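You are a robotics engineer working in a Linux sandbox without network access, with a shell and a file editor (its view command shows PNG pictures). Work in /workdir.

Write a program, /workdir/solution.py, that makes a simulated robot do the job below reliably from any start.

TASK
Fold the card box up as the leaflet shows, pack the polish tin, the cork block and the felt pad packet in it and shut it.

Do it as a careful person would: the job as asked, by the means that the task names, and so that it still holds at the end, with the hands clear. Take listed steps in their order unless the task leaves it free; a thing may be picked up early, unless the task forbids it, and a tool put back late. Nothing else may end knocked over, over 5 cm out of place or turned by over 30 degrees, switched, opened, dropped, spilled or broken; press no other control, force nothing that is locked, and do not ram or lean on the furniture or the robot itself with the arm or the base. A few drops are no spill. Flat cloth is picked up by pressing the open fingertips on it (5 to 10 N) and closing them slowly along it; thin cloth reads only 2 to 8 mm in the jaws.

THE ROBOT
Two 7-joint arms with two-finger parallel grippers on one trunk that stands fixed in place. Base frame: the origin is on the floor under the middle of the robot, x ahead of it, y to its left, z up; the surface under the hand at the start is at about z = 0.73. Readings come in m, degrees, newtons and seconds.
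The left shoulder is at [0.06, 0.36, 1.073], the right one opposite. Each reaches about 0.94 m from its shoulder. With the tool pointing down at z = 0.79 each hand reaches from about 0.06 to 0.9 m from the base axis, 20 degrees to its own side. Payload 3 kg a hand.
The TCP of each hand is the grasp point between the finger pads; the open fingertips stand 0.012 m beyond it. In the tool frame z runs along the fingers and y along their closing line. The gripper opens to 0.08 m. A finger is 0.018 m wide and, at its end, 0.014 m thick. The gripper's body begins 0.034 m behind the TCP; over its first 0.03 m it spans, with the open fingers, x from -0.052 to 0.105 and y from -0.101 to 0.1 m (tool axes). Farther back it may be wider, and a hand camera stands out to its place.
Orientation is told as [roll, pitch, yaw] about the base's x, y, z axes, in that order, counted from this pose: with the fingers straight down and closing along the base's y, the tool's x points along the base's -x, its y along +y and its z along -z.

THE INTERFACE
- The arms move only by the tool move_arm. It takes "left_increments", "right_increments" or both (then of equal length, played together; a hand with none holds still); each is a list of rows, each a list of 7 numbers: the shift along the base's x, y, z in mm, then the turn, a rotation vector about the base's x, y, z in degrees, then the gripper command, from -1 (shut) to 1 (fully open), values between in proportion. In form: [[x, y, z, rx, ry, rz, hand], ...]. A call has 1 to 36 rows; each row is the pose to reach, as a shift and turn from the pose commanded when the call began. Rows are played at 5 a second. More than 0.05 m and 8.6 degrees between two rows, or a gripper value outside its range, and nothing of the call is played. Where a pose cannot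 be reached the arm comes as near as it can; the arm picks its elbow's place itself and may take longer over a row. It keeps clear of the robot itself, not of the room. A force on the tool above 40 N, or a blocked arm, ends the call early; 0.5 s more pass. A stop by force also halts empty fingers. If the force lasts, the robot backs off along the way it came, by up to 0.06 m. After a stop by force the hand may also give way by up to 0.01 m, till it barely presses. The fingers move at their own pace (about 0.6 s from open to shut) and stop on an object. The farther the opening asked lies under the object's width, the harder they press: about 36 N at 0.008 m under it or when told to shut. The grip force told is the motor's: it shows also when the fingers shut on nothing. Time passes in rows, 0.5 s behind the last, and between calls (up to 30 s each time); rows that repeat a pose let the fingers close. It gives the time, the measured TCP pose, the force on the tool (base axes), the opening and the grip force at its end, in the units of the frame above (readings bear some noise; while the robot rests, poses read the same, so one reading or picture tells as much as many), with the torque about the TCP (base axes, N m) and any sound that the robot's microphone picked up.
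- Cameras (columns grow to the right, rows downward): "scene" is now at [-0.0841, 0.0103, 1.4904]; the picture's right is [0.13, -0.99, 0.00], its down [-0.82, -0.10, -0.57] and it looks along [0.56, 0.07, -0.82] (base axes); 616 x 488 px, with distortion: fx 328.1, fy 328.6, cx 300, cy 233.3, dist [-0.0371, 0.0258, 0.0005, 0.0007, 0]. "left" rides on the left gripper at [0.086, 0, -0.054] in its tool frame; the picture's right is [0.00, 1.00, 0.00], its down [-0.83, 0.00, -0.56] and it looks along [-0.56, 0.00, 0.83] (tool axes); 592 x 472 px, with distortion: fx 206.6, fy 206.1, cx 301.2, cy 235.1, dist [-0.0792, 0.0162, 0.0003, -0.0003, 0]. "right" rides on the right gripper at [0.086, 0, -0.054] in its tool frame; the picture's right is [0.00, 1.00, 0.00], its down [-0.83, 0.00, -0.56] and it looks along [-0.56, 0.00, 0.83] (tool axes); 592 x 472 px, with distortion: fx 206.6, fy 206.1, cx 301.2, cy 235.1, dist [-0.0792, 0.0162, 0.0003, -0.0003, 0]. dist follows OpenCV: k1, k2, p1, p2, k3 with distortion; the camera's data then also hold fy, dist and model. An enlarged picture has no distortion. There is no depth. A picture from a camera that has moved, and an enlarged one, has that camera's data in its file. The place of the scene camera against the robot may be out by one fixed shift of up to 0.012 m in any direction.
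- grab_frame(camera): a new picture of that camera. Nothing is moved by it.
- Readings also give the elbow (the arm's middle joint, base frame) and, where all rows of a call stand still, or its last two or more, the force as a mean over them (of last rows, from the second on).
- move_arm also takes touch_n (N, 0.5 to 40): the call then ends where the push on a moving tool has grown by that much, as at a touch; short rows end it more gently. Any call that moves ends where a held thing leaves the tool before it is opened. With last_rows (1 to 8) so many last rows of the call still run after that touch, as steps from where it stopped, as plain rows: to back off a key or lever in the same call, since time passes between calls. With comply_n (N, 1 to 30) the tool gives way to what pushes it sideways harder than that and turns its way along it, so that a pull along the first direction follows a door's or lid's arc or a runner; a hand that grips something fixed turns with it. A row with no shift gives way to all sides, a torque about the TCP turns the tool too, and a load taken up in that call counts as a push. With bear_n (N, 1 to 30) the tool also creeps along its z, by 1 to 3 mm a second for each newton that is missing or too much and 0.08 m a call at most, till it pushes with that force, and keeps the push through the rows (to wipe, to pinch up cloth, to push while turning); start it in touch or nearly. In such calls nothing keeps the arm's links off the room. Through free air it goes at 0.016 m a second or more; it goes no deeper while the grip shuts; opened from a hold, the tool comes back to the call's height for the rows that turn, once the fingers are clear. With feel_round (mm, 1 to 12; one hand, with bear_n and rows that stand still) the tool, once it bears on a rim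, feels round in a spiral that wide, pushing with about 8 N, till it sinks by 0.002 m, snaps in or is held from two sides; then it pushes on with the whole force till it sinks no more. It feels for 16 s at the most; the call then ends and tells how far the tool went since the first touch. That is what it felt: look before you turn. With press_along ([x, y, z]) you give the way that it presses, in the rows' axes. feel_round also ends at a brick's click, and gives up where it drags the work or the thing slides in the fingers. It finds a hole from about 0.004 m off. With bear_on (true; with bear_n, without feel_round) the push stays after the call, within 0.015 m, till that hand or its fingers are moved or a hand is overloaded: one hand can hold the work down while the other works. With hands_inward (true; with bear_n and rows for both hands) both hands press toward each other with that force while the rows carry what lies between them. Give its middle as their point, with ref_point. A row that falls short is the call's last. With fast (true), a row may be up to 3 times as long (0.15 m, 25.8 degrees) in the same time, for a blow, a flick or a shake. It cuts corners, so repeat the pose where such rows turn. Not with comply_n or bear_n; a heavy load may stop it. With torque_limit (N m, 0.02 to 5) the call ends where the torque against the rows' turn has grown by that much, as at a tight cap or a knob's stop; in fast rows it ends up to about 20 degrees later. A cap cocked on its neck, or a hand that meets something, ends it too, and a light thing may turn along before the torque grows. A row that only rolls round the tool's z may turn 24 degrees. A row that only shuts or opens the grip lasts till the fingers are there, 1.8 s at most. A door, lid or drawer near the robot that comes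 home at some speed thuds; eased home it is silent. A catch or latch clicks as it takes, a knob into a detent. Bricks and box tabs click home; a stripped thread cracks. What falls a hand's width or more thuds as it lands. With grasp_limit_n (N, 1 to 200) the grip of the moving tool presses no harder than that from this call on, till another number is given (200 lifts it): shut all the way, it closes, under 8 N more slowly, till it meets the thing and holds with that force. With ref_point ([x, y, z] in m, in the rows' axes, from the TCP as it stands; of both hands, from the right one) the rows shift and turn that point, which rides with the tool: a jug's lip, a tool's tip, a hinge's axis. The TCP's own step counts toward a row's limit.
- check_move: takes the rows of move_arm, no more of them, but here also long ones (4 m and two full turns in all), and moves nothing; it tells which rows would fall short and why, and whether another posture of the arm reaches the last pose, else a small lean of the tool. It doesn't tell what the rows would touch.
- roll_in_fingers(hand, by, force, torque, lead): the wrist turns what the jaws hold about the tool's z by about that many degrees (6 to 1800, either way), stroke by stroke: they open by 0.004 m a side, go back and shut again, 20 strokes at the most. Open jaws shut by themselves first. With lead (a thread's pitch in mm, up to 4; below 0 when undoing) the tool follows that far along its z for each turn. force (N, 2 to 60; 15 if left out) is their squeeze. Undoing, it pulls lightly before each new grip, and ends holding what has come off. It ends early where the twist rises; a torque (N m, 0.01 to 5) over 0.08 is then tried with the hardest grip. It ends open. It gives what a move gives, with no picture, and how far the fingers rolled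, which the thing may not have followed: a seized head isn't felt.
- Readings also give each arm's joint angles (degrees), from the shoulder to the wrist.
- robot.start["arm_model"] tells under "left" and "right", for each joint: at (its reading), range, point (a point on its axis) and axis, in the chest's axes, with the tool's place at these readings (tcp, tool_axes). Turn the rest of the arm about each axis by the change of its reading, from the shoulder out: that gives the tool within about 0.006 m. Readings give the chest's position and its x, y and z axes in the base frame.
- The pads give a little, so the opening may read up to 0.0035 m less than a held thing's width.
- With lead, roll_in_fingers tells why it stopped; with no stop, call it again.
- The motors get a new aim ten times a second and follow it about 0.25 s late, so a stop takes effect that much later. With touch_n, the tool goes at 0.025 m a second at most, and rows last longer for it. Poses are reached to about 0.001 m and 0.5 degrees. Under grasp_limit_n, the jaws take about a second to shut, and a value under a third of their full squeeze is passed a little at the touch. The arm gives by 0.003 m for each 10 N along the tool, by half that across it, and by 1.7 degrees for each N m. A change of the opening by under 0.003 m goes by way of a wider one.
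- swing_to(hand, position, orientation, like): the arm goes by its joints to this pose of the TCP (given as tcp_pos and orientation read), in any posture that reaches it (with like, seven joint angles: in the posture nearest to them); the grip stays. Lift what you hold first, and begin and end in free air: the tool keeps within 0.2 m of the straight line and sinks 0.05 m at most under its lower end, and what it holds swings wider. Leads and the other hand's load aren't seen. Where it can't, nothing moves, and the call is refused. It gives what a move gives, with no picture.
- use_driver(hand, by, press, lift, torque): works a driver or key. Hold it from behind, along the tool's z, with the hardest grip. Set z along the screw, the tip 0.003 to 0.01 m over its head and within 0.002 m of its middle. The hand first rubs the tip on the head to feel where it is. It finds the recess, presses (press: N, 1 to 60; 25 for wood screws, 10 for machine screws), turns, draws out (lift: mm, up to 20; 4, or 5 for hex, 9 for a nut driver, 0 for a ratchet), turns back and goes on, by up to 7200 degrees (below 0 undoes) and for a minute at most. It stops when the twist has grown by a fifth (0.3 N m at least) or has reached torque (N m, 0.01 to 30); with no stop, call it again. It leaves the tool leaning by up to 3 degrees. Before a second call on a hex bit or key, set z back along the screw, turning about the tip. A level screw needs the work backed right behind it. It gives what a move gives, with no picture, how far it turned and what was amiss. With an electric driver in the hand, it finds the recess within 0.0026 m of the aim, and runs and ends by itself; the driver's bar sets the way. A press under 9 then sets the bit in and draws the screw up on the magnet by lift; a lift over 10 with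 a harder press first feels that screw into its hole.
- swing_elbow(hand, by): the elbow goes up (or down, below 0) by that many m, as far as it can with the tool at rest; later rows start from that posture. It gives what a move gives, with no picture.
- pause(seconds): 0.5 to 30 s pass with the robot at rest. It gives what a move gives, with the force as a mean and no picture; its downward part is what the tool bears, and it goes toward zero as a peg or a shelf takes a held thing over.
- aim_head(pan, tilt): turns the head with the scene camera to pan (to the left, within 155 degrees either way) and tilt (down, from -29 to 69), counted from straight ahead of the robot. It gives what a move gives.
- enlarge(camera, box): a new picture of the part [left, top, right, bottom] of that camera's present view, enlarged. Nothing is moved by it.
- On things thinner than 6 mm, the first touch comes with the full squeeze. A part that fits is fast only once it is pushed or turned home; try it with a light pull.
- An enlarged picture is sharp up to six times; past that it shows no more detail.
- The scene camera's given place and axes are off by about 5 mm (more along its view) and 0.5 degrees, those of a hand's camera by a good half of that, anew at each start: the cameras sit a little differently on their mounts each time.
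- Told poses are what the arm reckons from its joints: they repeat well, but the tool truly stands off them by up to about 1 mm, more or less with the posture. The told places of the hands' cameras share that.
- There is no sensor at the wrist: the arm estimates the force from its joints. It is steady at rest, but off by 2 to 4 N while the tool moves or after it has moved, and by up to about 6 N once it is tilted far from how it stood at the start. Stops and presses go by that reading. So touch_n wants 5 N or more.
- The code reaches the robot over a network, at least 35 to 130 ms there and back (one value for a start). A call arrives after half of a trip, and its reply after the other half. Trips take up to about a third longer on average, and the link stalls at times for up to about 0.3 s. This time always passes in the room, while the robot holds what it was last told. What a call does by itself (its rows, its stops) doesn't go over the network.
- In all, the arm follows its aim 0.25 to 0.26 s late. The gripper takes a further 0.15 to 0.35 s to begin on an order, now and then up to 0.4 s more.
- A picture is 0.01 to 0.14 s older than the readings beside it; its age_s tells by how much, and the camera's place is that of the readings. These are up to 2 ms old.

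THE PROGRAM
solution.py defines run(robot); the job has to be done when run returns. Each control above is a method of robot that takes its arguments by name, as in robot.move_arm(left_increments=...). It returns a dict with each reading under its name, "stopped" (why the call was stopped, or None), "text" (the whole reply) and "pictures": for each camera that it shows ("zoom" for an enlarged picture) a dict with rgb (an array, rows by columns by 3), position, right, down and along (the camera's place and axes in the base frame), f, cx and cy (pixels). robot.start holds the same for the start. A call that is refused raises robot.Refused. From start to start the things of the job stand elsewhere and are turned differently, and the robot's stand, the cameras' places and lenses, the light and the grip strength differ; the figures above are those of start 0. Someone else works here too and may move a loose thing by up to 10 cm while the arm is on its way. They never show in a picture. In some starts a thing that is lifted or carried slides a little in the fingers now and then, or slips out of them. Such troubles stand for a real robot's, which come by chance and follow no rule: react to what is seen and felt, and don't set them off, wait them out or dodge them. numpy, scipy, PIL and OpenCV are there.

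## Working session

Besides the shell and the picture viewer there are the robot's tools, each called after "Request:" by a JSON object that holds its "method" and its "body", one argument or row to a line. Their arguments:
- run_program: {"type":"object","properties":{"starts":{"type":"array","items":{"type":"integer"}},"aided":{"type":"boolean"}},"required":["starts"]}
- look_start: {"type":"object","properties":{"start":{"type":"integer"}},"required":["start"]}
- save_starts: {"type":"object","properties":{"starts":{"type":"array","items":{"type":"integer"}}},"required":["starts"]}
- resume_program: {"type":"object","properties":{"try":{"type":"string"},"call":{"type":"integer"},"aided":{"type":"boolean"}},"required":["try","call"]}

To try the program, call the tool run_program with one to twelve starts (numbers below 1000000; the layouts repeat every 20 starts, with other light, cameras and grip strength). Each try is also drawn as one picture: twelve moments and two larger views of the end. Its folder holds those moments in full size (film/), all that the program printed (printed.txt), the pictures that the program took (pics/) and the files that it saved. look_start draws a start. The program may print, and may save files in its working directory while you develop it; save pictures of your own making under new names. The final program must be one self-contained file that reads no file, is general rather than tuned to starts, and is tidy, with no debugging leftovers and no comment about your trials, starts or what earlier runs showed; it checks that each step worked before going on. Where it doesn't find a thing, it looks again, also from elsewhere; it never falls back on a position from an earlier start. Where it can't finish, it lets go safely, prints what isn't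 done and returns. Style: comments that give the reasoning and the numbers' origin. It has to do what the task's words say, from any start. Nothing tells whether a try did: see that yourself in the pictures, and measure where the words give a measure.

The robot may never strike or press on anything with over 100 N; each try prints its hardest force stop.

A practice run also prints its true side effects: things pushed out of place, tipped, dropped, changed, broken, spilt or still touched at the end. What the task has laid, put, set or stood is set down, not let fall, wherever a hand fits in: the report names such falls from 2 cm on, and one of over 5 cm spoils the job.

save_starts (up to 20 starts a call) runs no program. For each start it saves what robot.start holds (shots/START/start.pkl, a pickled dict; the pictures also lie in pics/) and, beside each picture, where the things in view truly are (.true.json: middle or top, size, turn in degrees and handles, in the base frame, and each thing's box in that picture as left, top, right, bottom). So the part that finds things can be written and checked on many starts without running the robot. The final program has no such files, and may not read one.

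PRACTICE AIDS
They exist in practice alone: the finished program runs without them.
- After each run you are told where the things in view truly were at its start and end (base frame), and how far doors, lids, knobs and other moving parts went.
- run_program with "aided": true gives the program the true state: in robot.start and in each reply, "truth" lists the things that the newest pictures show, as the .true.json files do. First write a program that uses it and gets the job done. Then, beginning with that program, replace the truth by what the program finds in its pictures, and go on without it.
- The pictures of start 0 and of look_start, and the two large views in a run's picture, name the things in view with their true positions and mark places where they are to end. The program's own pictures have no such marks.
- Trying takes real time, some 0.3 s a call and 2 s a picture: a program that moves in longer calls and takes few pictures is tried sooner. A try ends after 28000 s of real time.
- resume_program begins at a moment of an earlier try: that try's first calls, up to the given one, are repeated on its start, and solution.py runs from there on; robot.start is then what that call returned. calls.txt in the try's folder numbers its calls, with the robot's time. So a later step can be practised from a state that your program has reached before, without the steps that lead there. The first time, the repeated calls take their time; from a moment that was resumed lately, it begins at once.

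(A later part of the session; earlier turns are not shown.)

```bash
cd /workdir; cat dev/p2.py dev/p3.py
```

```text
# ---------------------------------------------------------------------------- pictures

class View:
    """One picture of a hand camera, without the parts that show the robot."""

    def __init__(self, hand, picture=None):
        if picture is None:
            picture = hand.bot.robot.grab_frame(camera=hand.name)['pictures'][hand.name]
        self.hand = hand
        self.rgb = cv2.GaussianBlur(picture['rgb'].astype(np.float32), (0, 0), 0.7)
        self.told_place = 1000 * np.array(picture['position'])
        self.told_axes = np.array([picture['right'], picture['down'], picture['along']]).T
        self.focal = vec(picture['f'], picture.get('fy', picture['f']))
        self.centre = vec(picture['cx'], picture['cy'])
        self.lens = np.array(picture.get('dist', np.zeros(5)), float)
        # Red less blue is about 85 on card and under 25 on the table, paper and robot.
        self.warmth = self.rgb[..., 0] - self.rgb[..., 2]
        self.clear = self.robot_mask() == 0

    def camera(self, mount=None):
        mount = self.hand.mount if mount is None else mount
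        return self.told_place + self.told_axes @ mount[:3], self.told_axes @ turn(mount[3:])

    def project(self, points, mount=None):
        """Pixels of base-frame points; what is beside or behind the camera lands far outside."""
        place, axes = self.camera(mount)
        seen = (points - place) @ axes
        flat = seen[..., :2] / np.maximum(seen[..., 2:], 1)
        x, y = flat[..., 0], flat[..., 1]
        square = np.minimum(x * x + y * y, 4.5)    # the picture's corners lie within this
        k1, k2, p1, p2 = self.lens[:4]
        gain = 1 + k1 * square + k2 * square ** 2
        skew = np.stack([2 * p1 * x * y + p2 * (square + 2 * x * x),
                         2 * p2 * x * y + p1 * (square + 2 * y * y)], -1)
        bent = flat * gain[..., None] + np.clip(skew, -0.01, 0.01)
        return np.clip(bent * self.focal + self.centre, -5000, 5000)

    def in_front(self, points):
        way = points - self.told_place
        return way @ self.told_axes[:, 2] > 0.35 * np.linalg.norm(way, axis=-1)

    def sample(self, image, pixels):
        """Values of an image of this view at a table of pixels; 0 outside the picture."""
        return cv2.remap(np.asarray(image, np.float32), np.float32(pixels), None, cv2.INTER_LINEAR)

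    def paint(self, mask, points):
        """Fill the outline of a convex body."""
        if len(points):
            hull = cv2.convexHull(np.int32(np.round(8 * self.project(points))))
            cv2.fillConvexPoly(mask, hull, 1, shift=3)

    def robot_mask(self):
        bot, mask = self.hand.bot, np.zeros(self.warmth.shape, np.uint8)
        place, axes = self.camera()
        position, tool = self.hand.measured()
        for side in (1, -1):
            self.paint(mask, ((FINGER + self.hand.width / 2 * V) * [1, side, 1]) @ tool.T + position)
        mask[int(self.centre[1] + 0.66 * self.focal[1]):] = 1    # the palm begins 34 degrees down
        other = bot.other(self.hand)
        balls = np.vstack([self.hand.arm.balls(self.hand.joints)[:-5], other.arm.balls(other.joints)])
        others = other.points()[::3]
        ring = np.array([[cos(a), sin(a)] for a in range(0, 360, 30)])
        for *middle, radius in np.vstack([balls + [0, 0, 0, 12], np.c_[others, np.full(len(others), 13)]]):
            way = middle - place
            far = np.linalg.norm(way)
            if way @ axes[:, 2] > max(0.35 * far, radius):
                across = np.linalg.svd(way[None])[2][1:]
                self.paint(mask, middle + ring @ across * radius * far / np.sqrt(far ** 2 - radius ** 2))
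        mask[[0, -1]] = mask[:, [0, -1]] = 1
        return cv2.dilate(mask, np.ones((7, 7), np.uint8))

    def tints(self):
        """Log ratios red/blue and red/green, and the brightness, each against the card's."""
        ratio = (self.rgb + 3) / (self.hand.card_colour + 3)
        return np.log(ratio[..., 0] / ratio[..., 2]), np.log(ratio[..., 0] / ratio[..., 1]), ratio.mean(-1)

    def table(self):
        """Pixels of the bare table: grey and about half as bright as the card."""
        red_blue, red_green, brightness = self.tints()
        return (brightness < 0.72) & (abs(red_blue + 0.3) < 0.3) & (abs(red_green + 0.08) < 0.14)

    def paper(self):
        red_blue, red_green, brightness = self.tints()
        return (brightness > 0.8) & (abs(red_blue + 0.4) < 0.2) & (abs(red_green + 0.14) < 0.12)

    def card(self):
        """Pixels of the card's colour, lit or shaded."""
        red, green, blue = np.moveaxis(self.rgb + 3, -1, 0)
        return (self.warmth > 0.105 * (red + green + blue)) & (red > green) & (red > 50)


CELL = 5    # of the map of the table
MAP = np.stack(np.meshgrid(np.arange(150.0, 1050, CELL), np.arange(-850.0, 900, CELL), [TABLE_Z],
                           indexing='ij'), -1)[:, :, 0]


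def table_map(views, test):
    """For each cell the share of the views that see it in which test holds, and if any does."""
    votes, seen = np.zeros((2, *MAP.shape[:2]), np.float32)
    for view in views:
        pixels = view.project(MAP)
        clear = view.sample(view.clear, pixels) > 0.99
        votes += clear * view.sample(test(view), pixels)
        seen += clear
    return votes / np.maximum(seen, 1), seen > 0


# ---------------------------------------------------------------------------- the box

# Sizes of the blank, measured in pictures of it. The card is 3 thick and bends about its middle.
CARD = 3.0
SIDE_U, WALL_V, LID_V, FLAP_V, WING_U = 86.5, 91.6, 139.6, 312.5, 82.0
EAR_V, WALL_HEIGHT = 88.3, 48.0
RIM_V, RIM_Z = -88.0, 53.0    # the top of the rolled front wall


def panels():
    """Name: (parent, point of the crease, its axis, outline when flat); parents come first."""
    def both(*half):
        return list(half) + [(-u, v) for u, v in reversed(half)]

    table = {'base': (None, (0, WALL_V), -U, both((SIDE_U, -WALL_V), (SIDE_U, WALL_V))),
             'front wall': ('base', (0, -WALL_V), -U, both((88, -WALL_V), (88, -139.7))),
             'wall top': ('front wall', (0, -139.7), -U, both((86, -139.7), (86, -146.5))),
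             'inner wall': ('wall top', (0, -146.5), -U, both((84, -146.5), (81, -192.5))),
             'back wall': (None, (0, WALL_V), U, both((87, WALL_V), (87, LID_V))),
             'lid': ('back wall', (0, LID_V), U, both((WING_U, LID_V), (WING_U, FLAP_V))),
             'flap': ('lid', (0, FLAP_V), U, both((77, FLAP_V), (65.5, 352)))}
    for s, name in ((1, 'far'), (-1, 'near')):
        for part, parent, crease, axis, outline in (
                ('side', 'base', (SIDE_U, 0), -s * V,
                 [(SIDE_U, -EAR_V), (135, -EAR_V), (135, EAR_V), (SIDE_U, EAR_V)]),
                ('front ear', name + ' side', (0, -EAR_V), -U,
                 [(89.5, -EAR_V), (89.5, -148.5), (122, -148.5), (132.5, -128), (132.5, -EAR_V)]),
                ('back ear', name + ' side', (0, EAR_V), U,
                 [(89.5, EAR_V), (89.5, 142.5), (122, 142.5), (132.5, 123), (132.5, EAR_V)]),
                ('wing', 'lid', (WING_U, 0), -s * V,
                 [(WING_U, 145), (90, 146.5), (98.5, 152), (106.5, 161), (114.5, 173.5), (122, 189),
                  (122, 290), (WING_U, 304)]),
                ('tab', 'inner wall', (0, -192.5), -U,
                 [(31, -192.5), (31, -195.5), (64, -195.5), (64, -192.5)])):
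            table[f'{name} {part}'] = (parent, (s * crease[0], crease[1]), axis,
                                       [(s * u, v) for u, v in outline])
    return {name: (parent, vec(*crease, CARD / 2), axis, np.c_[outline, np.zeros(len(outline))])
            for name, (parent, crease, axis, outline) in table.items()}


PANELS = panels()


def rim_samples(spacing=5):
    """Points round every panel, away from its corners: panel number, place, direction."""
    rows = []
    for number, (_, _, _, outline) in enumerate(PANELS.values()):
        for one, other in zip(outline, np.roll(outline, -1, 0)):
            length = np.linalg.norm(other - one)
            count = int((length - 4) / spacing)
            for along in length / 2 + spacing * (np.arange(count) - (count - 1) / 2):
                rows.append((number, one + (other - one) * along / length, (other - one) / length))
    return [np.array(column) for column in zip(*rows)]


RIM_PANEL, RIM_POINT, RIM_WAY = rim_samples()


class Box:
    """Where the box is and how far each panel is folded.

    The base and the back wall both count from the table: either may rise about their crease.
    """

    def __init__(self, frame, angles=None):
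        self.frame, self.angles = frame, dict.fromkeys(PANELS, 0.0) | (angles or {})

    def changed(self, angles):
        return Box(self.frame, self.angles | angles)

    def placings(self):
        """For each panel the rotation and shift from the flat blank to the base frame."""
        placed = {None: (self.frame.axes, self.frame.origin)}
        for name, (parent, crease, axis, _) in PANELS.items():
            rotation, shift = placed[parent]
            fold = turn(axis * self.angles[name])
            placed[name] = (rotation @ fold, rotation @ (crease - fold @ crease) + shift)
        return [np.array(column) for column in zip(*[placed[name] for name in PANELS])]

    def place(self, panel, points):
        rotations, shifts = self.placings()
        return np.einsum('nij,nj->ni', rotations[panel], points) + shifts[panel]

    def points(self):
        """Points all over the panels."""
        clouds = []
        for (_, _, _, outline), rotation, shift in zip(PANELS.values(), *self.placings()):
            low, high = outline.min(0), outline.max(0)
            clouds.append(skin((low[0], high[0]), (low[1], high[1]), (0, CARD)) @ rotation.T + shift)
        return np.vstack(clouds)

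    def silhouette(self, view):
        mask = np.zeros(view.clear.shape, np.uint8)
        for (_, _, _, outline), rotation, shift in zip(PANELS.values(), *self.placings()):
            # Edges bend in the wide lens, so they are drawn in pieces.
            rim = np.linspace(outline, np.roll(outline, -1, 0), 6, axis=1).reshape(-1, 3)
            for lift in (0, CARD / 2, CARD):
                pixels = view.project((rim + lift * Z) @ rotation.T + shift)
                cv2.fillPoly(mask, [np.int32(np.round(8 * pixels))], 1, shift=3)
        return mask

    def edges(self, view, reach):
        """Find the card's outline within reach mm of where this model has it.

        Returns panel number and place of each sample, its normal in the picture and the pixel found.
        """
        mask = self.silhouette(view)
        under, over, ahead = [view.project(self.place(RIM_PANEL, RIM_POINT + shift))
                              for shift in (0, CARD * Z, RIM_WAY)]
        way = ahead - under
        scale = np.linalg.norm(way, axis=1, keepdims=True) + 1e-6
        normal = way[:, ::-1] * [1, -1] / scale
        probe = view.sample(mask, (under + over)[:, None] / 2 + normal[:, None] * vec(-4, 4)[:, None])
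        normal *= np.where(probe[:, 1:] > probe[:, :1], -1, 1)
        top = ((over - under) * normal).sum(1) > 0    # which face's rim is the outer one
        pixel = np.where(top[:, None], over, under)
        across = pixel[:, None] + normal[:, None] * vec(-4, -2, 2, 4)[:, None]
        keep = (np.all(view.sample(mask, across).round() == [1, 1, 0, 0], 1)
                & np.all(view.sample(view.clear, across) > 0.99, 1) & (scale[:, 0] > 0.2))
        panel, point = RIM_PANEL[keep], (RIM_POINT + top[:, None] * CARD * Z)[keep]
        pixel, normal = pixel[keep], normal[keep]
        if not len(panel):
            return panel, point, normal, pixel
        depth = np.linalg.norm(self.place(panel, point) - view.told_place, axis=1)
        span = np.clip(reach * view.focal[0] / depth, 2, 30)
        steps = np.arange(-33, 33.1, 0.5)
        line = pixel[:, None] + normal[:, None] * steps[:, None]
        along = normal[:, None, ::-1] * [1, -1]
        profile = np.mean([view.sample(view.warmth, line + k * along) for k in (-1, 0, 1)], 0)
        drop = (profile[:, :-4] - profile[:, 4:]) * (view.sample(view.clear, line)[:, 2:-2] > 0.99)
        steps, rows = steps[2:-2], np.arange(len(panel))
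        # A crease or a shadow is a step too, but only the outline has no card behind it.
        bare = view.sample(view.card(), line + 3 * normal[:, None])[:, 2:-2] < 0.5
        best = np.argmax(drop * bare * (abs(steps) <= span[:, None]), 1).clip(3, len(steps) - 4)
        near = best[:, None] + np.arange(-3, 4)
        weight = np.maximum(drop[rows[:, None], near] - 0.5 * drop[rows, best, None], 0) + 1e-6
        offset = (weight * steps[near]).sum(1) / weight.sum(1)
        good = (drop[rows, best] > 12) & bare[rows, best] & (abs(offset) <= span)
        return panel[good], point[good], normal[good], (pixel + normal * offset[:, None])[good]

    def fitted(self, views, names=(), reaches=(14, 8, 4, 2.5), calibrate=False):
        """This box moved, and the named panels turned, so that its outline fits the views.

        With calibrate, the cameras' places on the hands are fitted as well.
        """
        hands = [hand for hand in views[0].hand.bot.hands if calibrate]
        # How far each unknown may be off: the cameras by about 3 mm and 0.3 degrees.
        spread = np.r_[20, 20, 5, np.full(len(names), 6), np.tile([3, 3, 3, 0.3, 0.3, 0.3], len(hands))]
        unknown = np.zeros(len(spread))

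        def model(x):
            turned = {name: self.angles[name] + change for name, change in zip(names, x[3:])}
            return Box(self.frame.moved(*x[:3]), self.angles | turned)

        def mounts(x):
            return dict(zip(hands, x[3 + len(names):].reshape(-1, 6)))

        def misses(x, found):
            box = model(x)
            return np.concatenate([
                ((view.project(box.place(panel, point), mounts(x).get(view.hand)) - pixel) * normal).sum(1)
                for view, (panel, point, normal, pixel) in zip(views, found)])

        for reach in reaches:
            found = [model(unknown).edges(view, reach) for view in views]
            for _ in range(3):
                miss = misses(unknown, found)
                slope = np.array([misses(unknown + 0.01 * step, found) - miss
                                  for step in np.eye(len(unknown))]).T / 0.01
                weight = 1 / (1 + (miss / max(0.6, reach / 4)) ** 2)
                normal = slope.T * weight @ slope + np.diag(spread ** -2.0)
                unknown -= np.linalg.solve(normal, slope.T * weight @ miss + unknown / spread ** 2)
            for hand, mount in mounts(unknown).items():
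                hand.mount = mount.copy()
        box = model(unknown)
        box.support = int((abs(misses(unknown, found)) < 1).sum())    # samples that agree
        box.doubt = np.sqrt(np.diag(np.linalg.inv(normal)))
        return box

    def mismatch(self, views):
        """The number of pixels in which card is where this model has none, or the reverse."""
        return sum(int(((self.silhouette(view) > 0) != view.card())[view.clear].sum()) for view in views)


def find_blank(views):
    """The flat blank: its outline is tried on the table map in every direction, then fitted."""
    card, seen = table_map(views, View.card)
    half = 76    # cells: the blank reaches 360 mm from the middle of its base
    evidence = cv2.copyMakeBorder((2 * card - 1) * seen, *[half] * 4, cv2.BORDER_CONSTANT, value=0)
    best = (-np.inf,)
    for heading in range(0, 360, 3):
        shape = np.zeros((2 * half + 1,) * 2, np.float32)
        for _, _, _, outline in PANELS.values():
            cells = (outline @ turn(heading * Z).T)[:, 1::-1] / CELL + half
            cv2.fillPoly(shape, [np.int32(np.round(8 * cells))], 1, shift=3)
        pattern = 2 * shape - cv2.dilate(shape, np.ones((9, 9), np.uint8))
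        score = cv2.matchTemplate(np.float32(evidence), pattern, cv2.TM_CCORR) / shape.sum()
        best = max(best, (score.max(), heading, *np.unravel_index(score.argmax(), score.shape)))
    score, heading, row, column = best
    if score < 0.7:
        return None
    mirror = 1 if cos(heading) >= 0 else -1
    return Box(Frame(*MAP[row, column, :2], (heading + 90) % 180 - 90, mirror)).fitted(views)


# ---------------------------------------------------------------------------- things and room

class Thing:
    """One of the things to pack, lying flat; yaw is that of its long side."""

    def __init__(self, name, size, colour, spot):
        self.name, self.size, self.colour = name, vec(*size), colour
        self.spot = vec(*spot)    # its u, v in the box
        self.round = size[0] == size[1]
        self.radius = size[0] / 2 if self.round else np.hypot(*size[:2]) / 2
        self.frame = None

    def corners(self, frame):
        """Of what shows its colour; the side of the tin mirrors the dark table."""
        if self.round:
            points = [(cos(a) / 2, sin(a) / 2, z) for a in range(0, 360, 20) for z in (0.8, 1)]
        else:
            points = [(x, y, z) for x in (-0.5, 0.5) for y in (-0.5, 0.5) for z in (0, 1)]
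        return frame.to_base(points * self.size)

    def points(self, frame=None):
        points = skin(*zip(self.size * [-0.5, -0.5, 0], self.size * [0.5, 0.5, 1]), 5)
        if self.round:
            points[:, :2] /= np.maximum(1, np.linalg.norm(points[:, :2], axis=1) / self.radius)[:, None]
        return (frame or self.frame).to_base(points)

    def find(self, views, known, near=None):
        """Look for a patch of the right colour and size that has only table or card round it.

        known are the points of other bodies, which are left out of the pictures.
        """
        rows, columns = np.mgrid[-13:14, -13:14]
        away = CELL * np.hypot(rows, columns)
        disc, ring = [np.float32(part / part.sum()) for part in (away < 22, abs(away - 56) < 8)]
        # Near a known place, or anywhere within the arms' reach.
        middle, radius = (vec(350, 0), 730) if near is None else (near[:2], 150)
        within, found = np.linalg.norm(MAP[..., :2] - middle, axis=2) < radius, []
        for view in views:
            taken = np.zeros(view.clear.shape, np.uint8)
            for points in known:
                view.paint(taken, points[view.in_front(points)])
            pixels, own = view.project(MAP + 15 * Z), self.colour(view) & (taken == 0)
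            foreign = (~(view.table() | view.card()) | own) & (taken == 0)
            inside, outside, seen = [cv2.filter2D(view.sample(image & view.clear, pixels), -1, kernel)
                                     for image, kernel in ((own, disc), (foreign, ring), (True, ring))]
            score = (inside - 1.5 * outside / (seen + 1e-3)) * (seen > 0.5) * within
            for _ in range(3):
                if score.max() < 0.55:
                    break
                guess = MAP.reshape(-1, 3)[score.argmax()]
                cover, frame = self.fit(view, own, guess)
                if cover > 0.3:    # of two good views the nearer one is the better
                    far = np.linalg.norm(guess - view.told_place)
                    found.append((score.max() + cover - far / 1000, frame))
                score[np.linalg.norm(MAP - guess, axis=2) < 60] = 0
        if found:
            best = max(found, key=lambda one: one[0])[1]
            self.frame = Frame(best.x, best.y, 0 if self.round else (best.yaw + 90) % 180 - 90)
        return bool(found)

    def fit(self, view, own, guess):
        """Shift and turn the thing until its outline covers the pixels of its own colour best."""
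        gain = (2.0 * own - 1) * view.clear

        def cover(pose):
            mask = np.zeros(gain.shape, np.uint8)
            view.paint(mask, self.corners(Frame(*pose)))
            return gain[mask > 0].mean() if mask.any() else -1

        pose = max((vec(*guess[:2], yaw) for yaw in range(-90, 90, 15)), key=cover)
        for step in (6, 6, 3, 3, 1.5, 1.5):
            for way in np.eye(3)[:2 if self.round else 3]:
                # The best fit is a plateau where the patch is a little small: take its middle.
                tries = pose + step * np.arange(-2, 3)[:, None] * way
                covers = np.array([cover(one) for one in tries])
                pose = tries[covers > covers.max() - 0.015].mean(0)
        return cover(pose), Frame(*pose)


def closed(mask, size=7):
    """Fill in print and highlights."""
    return cv2.morphologyEx(np.uint8(mask), cv2.MORPH_CLOSE, np.ones((size, size), np.uint8)) > 0


# Each threshold lies about halfway between the thing's tint and that of the table or the card.
def cork_colour(view):
    red_blue, red_green, brightness = view.tints()
    return closed((red_blue + 2 * red_green > 0.17) & (brightness > 0.12), 3)


def packet_colour(view):
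    return closed(view.tints()[0] < -0.85, 15)


def tin_colour(view):
    """Green, or white where the lid glares and at the rim."""
    red_blue, red_green, brightness = view.tints()
    shiny = (red_blue < -0.25) & (brightness > 0.75)
    return closed((red_green < -0.3) | shiny) & ~packet_colour(view)


def learn_colours(views, box):
    """Note the card's colour in each camera, from pixels that are not overexposed."""
    for hand in {view.hand for view in views}:
        pixels = np.vstack([view.rgb[(cv2.erode(box.silhouette(view), np.ones((7, 7))) > 0) & view.clear]
                            for view in views if view.hand is hand])
        sound = pixels[pixels[:, 0] <= max(245, np.percentile(pixels[:, 0], 15))]
        tint = np.median(sound / sound[:, 2:], axis=0)
        hand.card_colour = np.float32(tint * np.median(pixels[:, 2]))


def find_leaflet(views):
    """Points on the leaflet, a tent 420 wide, 265 high and 193 deep that stands behind the work."""
    paper, _ = table_map(views, lambda view: closed(view.paper(), 25))
    paper[abs(MAP[..., 1]) > 550] = 0    # farther out it would be out of the arms' way
    count, labels, stats, _ = cv2.connectedComponentsWithStats(np.uint8(paper > 0.6))
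    if count < 2 or stats[1:, cv2.CC_STAT_AREA].max() * CELL ** 2 < 10000:
        return None
    cells = MAP[labels == 1 + stats[1:, cv2.CC_STAT_AREA].argmax()]

    # Only its foot is mapped truly: the near border along which most cells lie.
    def foot(yaw):
        local = Frame(yaw=yaw).from_base(cells)
        return local[local[:, 0] < np.percentile(local[:, 0], 0.5) + 2 * CELL]

    yaw = max(range(-50, 51), key=lambda angle: len(foot(angle)))
    edge = foot(yaw)
    missing = max(420 - np.ptp(edge[:, 1]), 10)    # an end that is hidden may be either
    along = np.arange(edge[:, 1].min() - missing, edge[:, 1].max() + missing, 8)
    depth = np.r_[np.arange(0, 135, 3.0), np.arange(135, 193, 2.0)]
    height = np.interp(depth, [0, 135, 193], [0, 265, 0])
    points = [(edge[:, 0].min() - CELL / 2 + u, v, z) for u, z in zip(depth, height) for v in along]
    return Frame(yaw=yaw).to_base(points)


def find_wall(views):
    """The y of the wall to the left: where the table's brightness steps up all along."""
    brightness, seen = table_map(views, lambda view: np.log(view.tints()[2]))
    band, ys = abs(MAP[:, 0, 0] - 600) < 130, MAP[0, :, 1]
    steps = (brightness[band, 4:] - brightness[band, :-4]) * seen[band, 4:] * seen[band, :-4]
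    steps = np.percentile(steps, 30, axis=0) * (ys[2:-2] > 480)
    return ys[2:-2][steps.argmax()] if steps.max() > 0.1 else ys[-1]
```

```bash
cd /workdir; cat dev/p4.py
```

```text
# ---------------------------------------------------------------------------- the workplace

HIGH = 220         # TCP height for swings: they may sink 50, and the open lid stands 140 high
GRASP_Z = 7        # fingertips over a thing's bottom: in the box the palm then clears the rim by 5


class Workplace:
    """What is where, how to look at it, and how to get the blank and the things into place."""

    def __init__(self, robot):
        self.bot = Bot(robot)
        # The spots leave about 9 mm to each neighbour and to the wings and flap that come down.
        self.things = [Thing('cork block', (70, 44, 19), cork_colour, (-30, -27)),
                       Thing('felt pad packet', (66, 46, 20), packet_colour, (-30, 39)),
                       Thing('polish tin', (54, 54, 20), tin_colour, (40, 5))]
        self.box = self.leaflet = self.wall = self.bare = None
        self.front = self.back = None    # the hands at the front wall's and at the lid's end

    def set_box(self, box):
        self.box = box
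        self.front, self.back = self.bot.hands[::-1] if box.frame.mirror > 0 else self.bot.hands
        for hand in self.bot.hands:
            hand.frame = box.frame

    # ------------------------------------------------------------------------ looking

    def overviews(self):
        """Pictures from high over the table, from ever more places."""
        views = []
        for hand in self.bot.hands:
            hand.frame = ROOM
            hand.rise(HIGH)
        for places in ([(400, 230, 380), (570, 260, 360)], [(330, 380, 300), (620, 380, 330)],
                       [(300, 170, 330), (520, 170, 330)]):
            for x, y, z in places:
                for hand in self.bot.hands:
                    hand.swing((vec(x, y * hand.arm.side, z), DOWN))
                views += [View(hand) for hand in self.bot.hands]
            yield views

    def known(self, but):
        return [self.leaflet] + [thing.points() for thing in self.things if thing.frame and thing is not but]

    def survey(self):
        for views in self.overviews():
            box = find_blank(views)
            if box is None:
                continue
            learn_colours(views, box)
            self.leaflet, self.wall = find_leaflet(views), find_wall(views)
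            if self.leaflet is not None and all([thing.find(views, [self.leaflet]) for thing in self.things]):
                share, seen = table_map(views, lambda view: view.table() | view.card())
                # The floor is as grey as the table: trust only what is behind the nearest thing.
                nearest = min([thing.frame.x for thing in self.things] + [box.frame.x - 60])
                self.bare = (cv2.erode(np.uint8((share > 0.7) & seen), np.ones((15, 15))) > 0) \
                    & (MAP[..., 0] >= nearest)
                return self.set_box(box)
        raise GiveUp('the blank, the leaflet or one of the things was not found')

    def search(self, thing):
        if not any(thing.find(views, self.known(thing)) for views in self.overviews()):
            raise GiveUp(f'the {thing.name} was not found again')

    def lookout(self, hand, v=None):
        """Hold a hand over its end of the box, its camera outward and looking in."""
        hand.frame = self.box.frame
        end = -1 if hand is self.front else 1
        v = {-1: -130, 1: 240}[end] if v is None else v
        if hand.aim[0][2] < 120:
            hand.rise(130)
        hand.swing((vec(0, v, HIGH - 20), attitude(-90 * end)))

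    def look(self, hands, expected=None):
        """Measure the box from where these hands are, and the panels whose angle is expected."""
        views, expected = [View(hand) for hand in hands], expected or {}
        box = self.box.changed(expected).fitted(views, reaches=(20, 10))
        for name, angle in expected.items():
            # Where the outline does not tell angles apart, the expected one is kept.
            tries = [box.changed({name: float(other)}) for other in [angle, *range(0, 126, 7)]]
            box = min(tries, key=lambda one: one.mismatch(views) + abs(one.angles[name] - angle))
        raised = [name for name in ('far side', 'near side', 'far wing', 'near wing', 'back wall', 'lid')
                  if box.angles[name] > 10]
        box = box.fitted(views, list(dict.fromkeys([*expected, *raised])), reaches=(10, 5, 2.5))
        if box.support < 40:
            raise Trouble('the box is not as expected in the pictures')
        self.set_box(box)
        return box.angles

    def calibrate(self):
        """Find the cameras' true places: an error of theirs turns with the hand, the blank does not."""
        views = []
        for yaw, z in ((90, 200), (25, 150), (-40, 190)):
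            self.bot.move({self.front: [(vec(0, -110, z), attitude(yaw), 0)],
                           self.back: [(vec(0, 230, z), attitude(-yaw), 0)]})
            views += [View(hand) for hand in self.bot.hands]
        box = self.box.fitted(views).fitted(views, reaches=(8, 4, 2.5, 2), calibrate=True)
        if box.support < 400:
            raise Trouble('the blank does not fit its pictures')
        self.set_box(box)

    # ------------------------------------------------------------------------ room to move

    def retreat(self):
        """After any trouble: let go and lift both hands straight up."""
        for hand in self.bot.hands:
            hand.sync()
            try:
                if hand.width > 3:
                    hand.grip(min(OPEN, hand.width + 14))
                hand.shift(12 * Z, step=6)
                hand.sync()
                hand.rise(150)
            except Trouble as trouble:
                print(f'The {hand.name} hand is not free: {trouble}')

    def rest(self, hand):
        hand.frame, place = ROOM, vec(380, 330 * hand.arm.side, 320)
        if np.linalg.norm(hand.position - place) > 10:
            hand.rise(HIGH)
            hand.swing((place, DOWN))

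    def obstacles(self, but):
        wall = skin((200, 1000), (self.wall, self.wall), (TABLE_Z, TABLE_Z + 700), 12)
        return cKDTree(np.vstack([*self.known(but), self.box.points(), wall]))

    @staticmethod
    def gap(obstacles, points, limit=25):
        return min(limit, obstacles.query(points, distance_upper_bound=limit)[0].min())

    def posture(self, hand, position, tool, obstacles):
        """The swivel nearest to none with which the arm reaches a pose clear of the room."""
        for swivel in (0, 20, -20, 40, -40):
            joints = hand.arm.solve(position, tool, swivel)
            if joints is not None and hand.arm.slack(joints) > 8:
                balls = hand.arm.balls(joints)
                if (obstacles.query(balls[:, :3])[0] - balls[:, 3]).min() > 15:
                    return swivel
        return None

    def plan_grasp(self, thing, frame, obstacles, crosswise=False):
        """Hand, its yaw against the thing, swivel and opening, or None if there is no room.

        Only a grasp across the short side fits into the box; crosswise allows the other too.
        """
        yaws = range(-150, 181, 30) if thing.round else (0, 180, 90, -90)[:4 if crosswise else 2]
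        for hand in sorted(self.bot.hands, key=lambda one: -one.arm.side * frame.y):
            for yaw in sorted(yaws, key=lambda one: abs((one + frame.yaw + 180) % 360 - 180)):
                width = thing.size[1] if yaw % 180 == 0 else thing.size[0]
                position, tool = frame.to_base((GRASP_Z + TIP) * Z), attitude(frame.yaw + yaw)
                for opening in (OPEN, width + 16, width + 8):
                    # 2 up: the flat blank may lie under the fingertips.
                    if opening <= OPEN and self.gap(obstacles, hand_points(position + 2 * Z, tool, opening)) > 5:
                        swivel = self.posture(hand, position, tool, obstacles)
                        if swivel is not None and hand.arm.solve(position + 160 * Z, tool, swivel) is not None:
                            return hand, yaw, swivel, opening
                        break
        return None

    # ------------------------------------------------------------------------ picking and placing

    def take(self, thing, crosswise=False):
        """Grasp a thing where it is now. Returns the hand, which then works in the thing's frame."""
        for _ in range(4):
            planned = thing.frame
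            plan = self.plan_grasp(thing, planned, self.obstacles(thing), crosswise)
            if plan is None:
                raise Trouble(f'there is no room to grasp the {thing.name}')
            hand, yaw, swivel, opening = plan
            self.rest(self.bot.other(hand))
            hand.frame, tool = planned, attitude(yaw)
            hand.rise(HIGH - 40)
            hand.swing(((HIGH - 40) * Z, tool), swivel)
            hand.go((100 * Z, tool, OPEN))
            if not thing.find([View(hand)], self.known(thing), planned.origin):
                self.search(thing)
                continue
            turned = (thing.frame.yaw - planned.yaw + 90) % 180 - 90
            if np.linalg.norm(thing.frame.origin - planned.origin) > 15 or abs(turned) > 20:
                continue
            hand.frame = thing.frame = Frame(thing.frame.x, thing.frame.y, planned.yaw + turned)
            hand.go(*[(42 * Z, tool, opening)] * 3)
            hand.tare()
            floor = CARD if self.in_tray(thing) else 0
            if hand.go(((floor + GRASP_Z + TIP) * Z, tool), step=5, touch_n=10):
                hand.grip(0)
                # The pads give, so the width may read 3.5 less.
                if -6 < hand.width - thing.size[1 if yaw % 180 == 0 else 0] < 4:
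                    return hand
                hand.grip(opening)
            hand.rise(100)
        raise Trouble(f'the {thing.name} was not grasped')

    def in_tray(self, thing):
        return self.box.angles['front wall'] > 60 and abs(self.box.frame.from_base(thing.frame.origin)).max() < 85

    def low_path(self, thing, grasp, stops, obstacles):
        """Frames and heights along which a held thing passes all else as low as it can, or None.

        Low, because a thing may slip out of the fingers.
        """
        places = [vec(stop.x, stop.y) for stop in stops]
        places = np.vstack([places[0], *[
            np.linspace(one, other, int(np.linalg.norm(other - one) / 25) + 2)[1:]
            for one, other in zip(places, places[1:])]])
        yaws = np.interp(range(len(places)), [0, 0.6 * len(places)], [stops[0].yaw, stops[-1].yaw])
        frames = [Frame(*place, yaw) for place, yaw in zip(places, yaws)]
        load = np.vstack([hand_points(*grasp, thing.size[1])[::2], thing.points(ROOM)[::2] - ROOM.origin])
        heights = [next((z for z in range(15, 180, 10) if self.gap(obstacles, frame.to_base(load + z * Z)) > 9),
                        np.inf) for frame in frames]
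        heights = [max(heights[max(0, index - 1):index + 2]) for index in range(len(heights))]
        return None if max(heights) == np.inf else list(zip(frames, heights))

    def put(self, hand, thing, routes, floor):
        """Carry the held thing along the lowest of the routes and set it down at the end."""
        start, (position, tool), width = hand.frame, hand.aim, hand.width
        yaw = np.degrees(np.arctan2(-tool[0, 1], tool[1, 1]))
        grasp, obstacles = ((GRASP_Z + TIP) * Z, tool), self.obstacles(thing)
        # The hand ends with the route's yaw, whichever way it holds the thing.
        last = routes[0][-1]
        end = Frame(last.x, last.y, start.yaw + (last.yaw - yaw - start.yaw + 180) % 360 - 180)
        paths = [self.low_path(thing, grasp, [start, *route[:-1], end], obstacles) for route in routes]
        if not any(paths):
            raise Trouble(f'there is no way to carry the {thing.name}')
        path = min(filter(None, paths), key=lambda one: max(z for _, z in one))
        hand.frame = ROOM
        hand.go(*[(frame.origin - ROOM.origin + grasp[0] + z * Z, frame.axes @ tool) for frame, z in path], step=30)
        hand.frame = end
        if abs(hand.width - width) > 8:
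            raise Trouble(f'the {thing.name} has slipped')
        # It may have slid down in the fingers, so the floor is felt for from well above.
        hand.go((grasp[0] + min(floor + 24, path[-1][1]) * Z, tool))
        hand.tare()
        hand.go((grasp[0] + (floor - 3) * Z, tool), step=4, touch_n=6)
        hand.grip(min(OPEN, hand.width + 11))
        hand.sync()
        thing.frame = Frame(end.x, end.y, 0 if thing.round else (end.yaw + 90) % 180 - 90)
        hand.rise(130)
        if not thing.find([View(hand)], self.known(thing), end.origin):
            raise Trouble(f'the {thing.name} is not where it was put')

    def move_thing(self, thing, done, plan_routes, floor, crosswise=False):
        for _ in range(5):
            if done():
                return
            try:
                hand = self.take(thing, crosswise)
                self.put(hand, thing, plan_routes(hand), floor)
            except Trouble as trouble:
                print(f'Moving the {thing.name}: {trouble}')
                self.retreat()
                self.search(thing)
        if not done():
            raise GiveUp(f'the {thing.name} could not be moved')

    # ------------------------------------------------------------------------ making room

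    def working_place(self):
        """Square to the robot, midway between the arms, and with room for a palm behind the box."""
        mirror, leaflet = self.box.frame.mirror, cKDTree(self.leaflet)
        palms = np.array([(260, v, 35) for v in range(-190, 360, 10)])
        for x in range(530, 380, -5):
            frame = Frame(x, -110 * mirror, 0, mirror)
            if all(self.gap(leaflet, frame.to_base(palms - back * U)) > 10 for back in range(0, 200, 15)):
                return frame
        raise GiveUp('there is no room to fold the box')

    def drag_path(self, goal):
        """Frames that take the blank to goal; it first backs off the leaflet if it has to."""
        start, leaflet = self.box.frame, cKDTree(self.leaflet[self.leaflet[:, 2] < TABLE_Z + 10])
        outline = start.from_base(self.box.place(RIM_PANEL, RIM_POINT))
        least = min(12, self.gap(leaflet, start.to_base(outline)) - 2)
        first, last = vec(start.x, start.y, start.yaw), vec(goal.x, goal.y, goal.yaw)
        for back in (0, 25, 50, 75, 100):
            middle = first - back * U
            count = int(max(abs(last - middle) / [8, 8, 2])) + 2
            path = [Frame(*pose, start.mirror) for pose in
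                    [*np.linspace(first, middle, back // 8 + 1)[1:], *np.linspace(middle, last, count)[1:]]]
            if min(self.gap(leaflet, frame.to_base(outline)) for frame in path) >= least:
                break
        return path

    def in_the_way(self, goal):
        """A test of places: would a thing of that radius meet the moving blank or a low hand?"""
        outline = self.box.frame.from_base(self.box.points())[::5]
        swept = cKDTree(np.vstack([frame.to_base(outline) for frame in self.drag_path(goal)[::2]])[:, :2])

        def test(places, radius):
            u, v, _ = goal.from_base(places).T
            # Fingers work up to 35 outside the blank; leaning cameras come down behind the lid.
            low = ((abs(u) < 170 + radius) & (-245 - radius < v) & (v < 425 + radius)
                   | (abs(u) < 50 + radius) & (0 < v) & (v < 485 + radius))
            return low | (swept.query(places[..., :2])[0] < radius + 8)
        return test

    def park(self, thing, goal):
        """Move a thing to the nearest free place, unless it is out of the way and can be grasped."""
        in_the_way = self.in_the_way(goal)

        def done():
            return (not in_the_way(thing.frame.origin, thing.radius)
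                    and self.plan_grasp(thing, thing.frame, self.obstacles(thing)))

        def routes(hand):
            places, obstacles = MAP[::2, ::2][self.bare[::2, ::2]], self.obstacles(thing)
            places = places[~in_the_way(places, thing.radius + 10) & (places[:, 0] < 790)]
            for other in self.things:
                if other is not thing:
                    places = places[np.linalg.norm(places - other.frame.origin, axis=1) > 115]
            for place in sorted(places, key=lambda one: np.linalg.norm(one - thing.frame.origin)):
                position = place + (GRASP_Z + TIP + 2) * Z
                if (self.gap(obstacles, hand_points(position + 25 * Z, DOWN, OPEN)) > 20
                        and self.gap(obstacles, thing.points(Frame(*place[:2]))) > 20
                        and self.posture(hand, position, DOWN, obstacles) == 0):
                    return [[Frame(*place[:2])]]
            raise Trouble('there is no free place')

        self.move_thing(thing, done, routes, 0, crosswise=True)

    def refind_blank(self):
        """From over the two points by which it is dragged."""
        for hand, v in ((self.front, -60), (self.back, 170)):
            self.lookout(hand, v)
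        box = find_blank([View(hand) for hand in self.bot.hands])
        if box is None:
            box = next(filter(None, map(find_blank, self.overviews())), None)
        if box is None:
            raise GiveUp('the blank was not found again')
        self.set_box(box)

    def drag(self, goal):
        """Press on the blank with both hands and slide it; it follows by about 85 %."""
        start = self.box.frame
        spots = {self.front: (vec(0, -45, 0), attitude(90, -10)), self.back: (vec(0, 135, 0), attitude(-90, 10))}

        def poses(frames, z):
            return {hand: [(start.from_base(frame.to_base(on_tips(tool, spot + z * Z))),
                            start.axes.T @ frame.axes @ tool, 0) for frame in frames]
                    for hand, (spot, tool) in spots.items()}

        self.bot.move(poses([start], 60))
        self.bot.move(poses([start], 14))
        for hand in spots:
            hand.feel_level(CARD, 20)
        path = self.drag_path(goal)
        self.bot.move(poses([start, *path], -0.5), step=10)    # 3.5 mm into the card: 9 N
        self.bot.move(poses(path[-1:], 40), step=15)

    def make_room(self):
        goal = self.working_place()
        for _ in range(8):
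            try:
                for thing in self.things:
                    self.park(thing, goal)
                before = self.box.frame
                self.refind_blank()
                frame = self.box.frame
                if np.hypot(frame.x - goal.x, frame.y - goal.y) < 9 and abs(frame.yaw) < 2:
                    return self.calibrate()
                if np.linalg.norm(frame.origin - before.origin) < 15:    # else plan anew
                    self.drag(goal)
                    self.set_box(Box(goal))
                    self.refind_blank()
            except Trouble as trouble:
                print(f'Placing the blank: {trouble}')
                self.retreat()
        raise GiveUp('the blank could not be brought into place')
```

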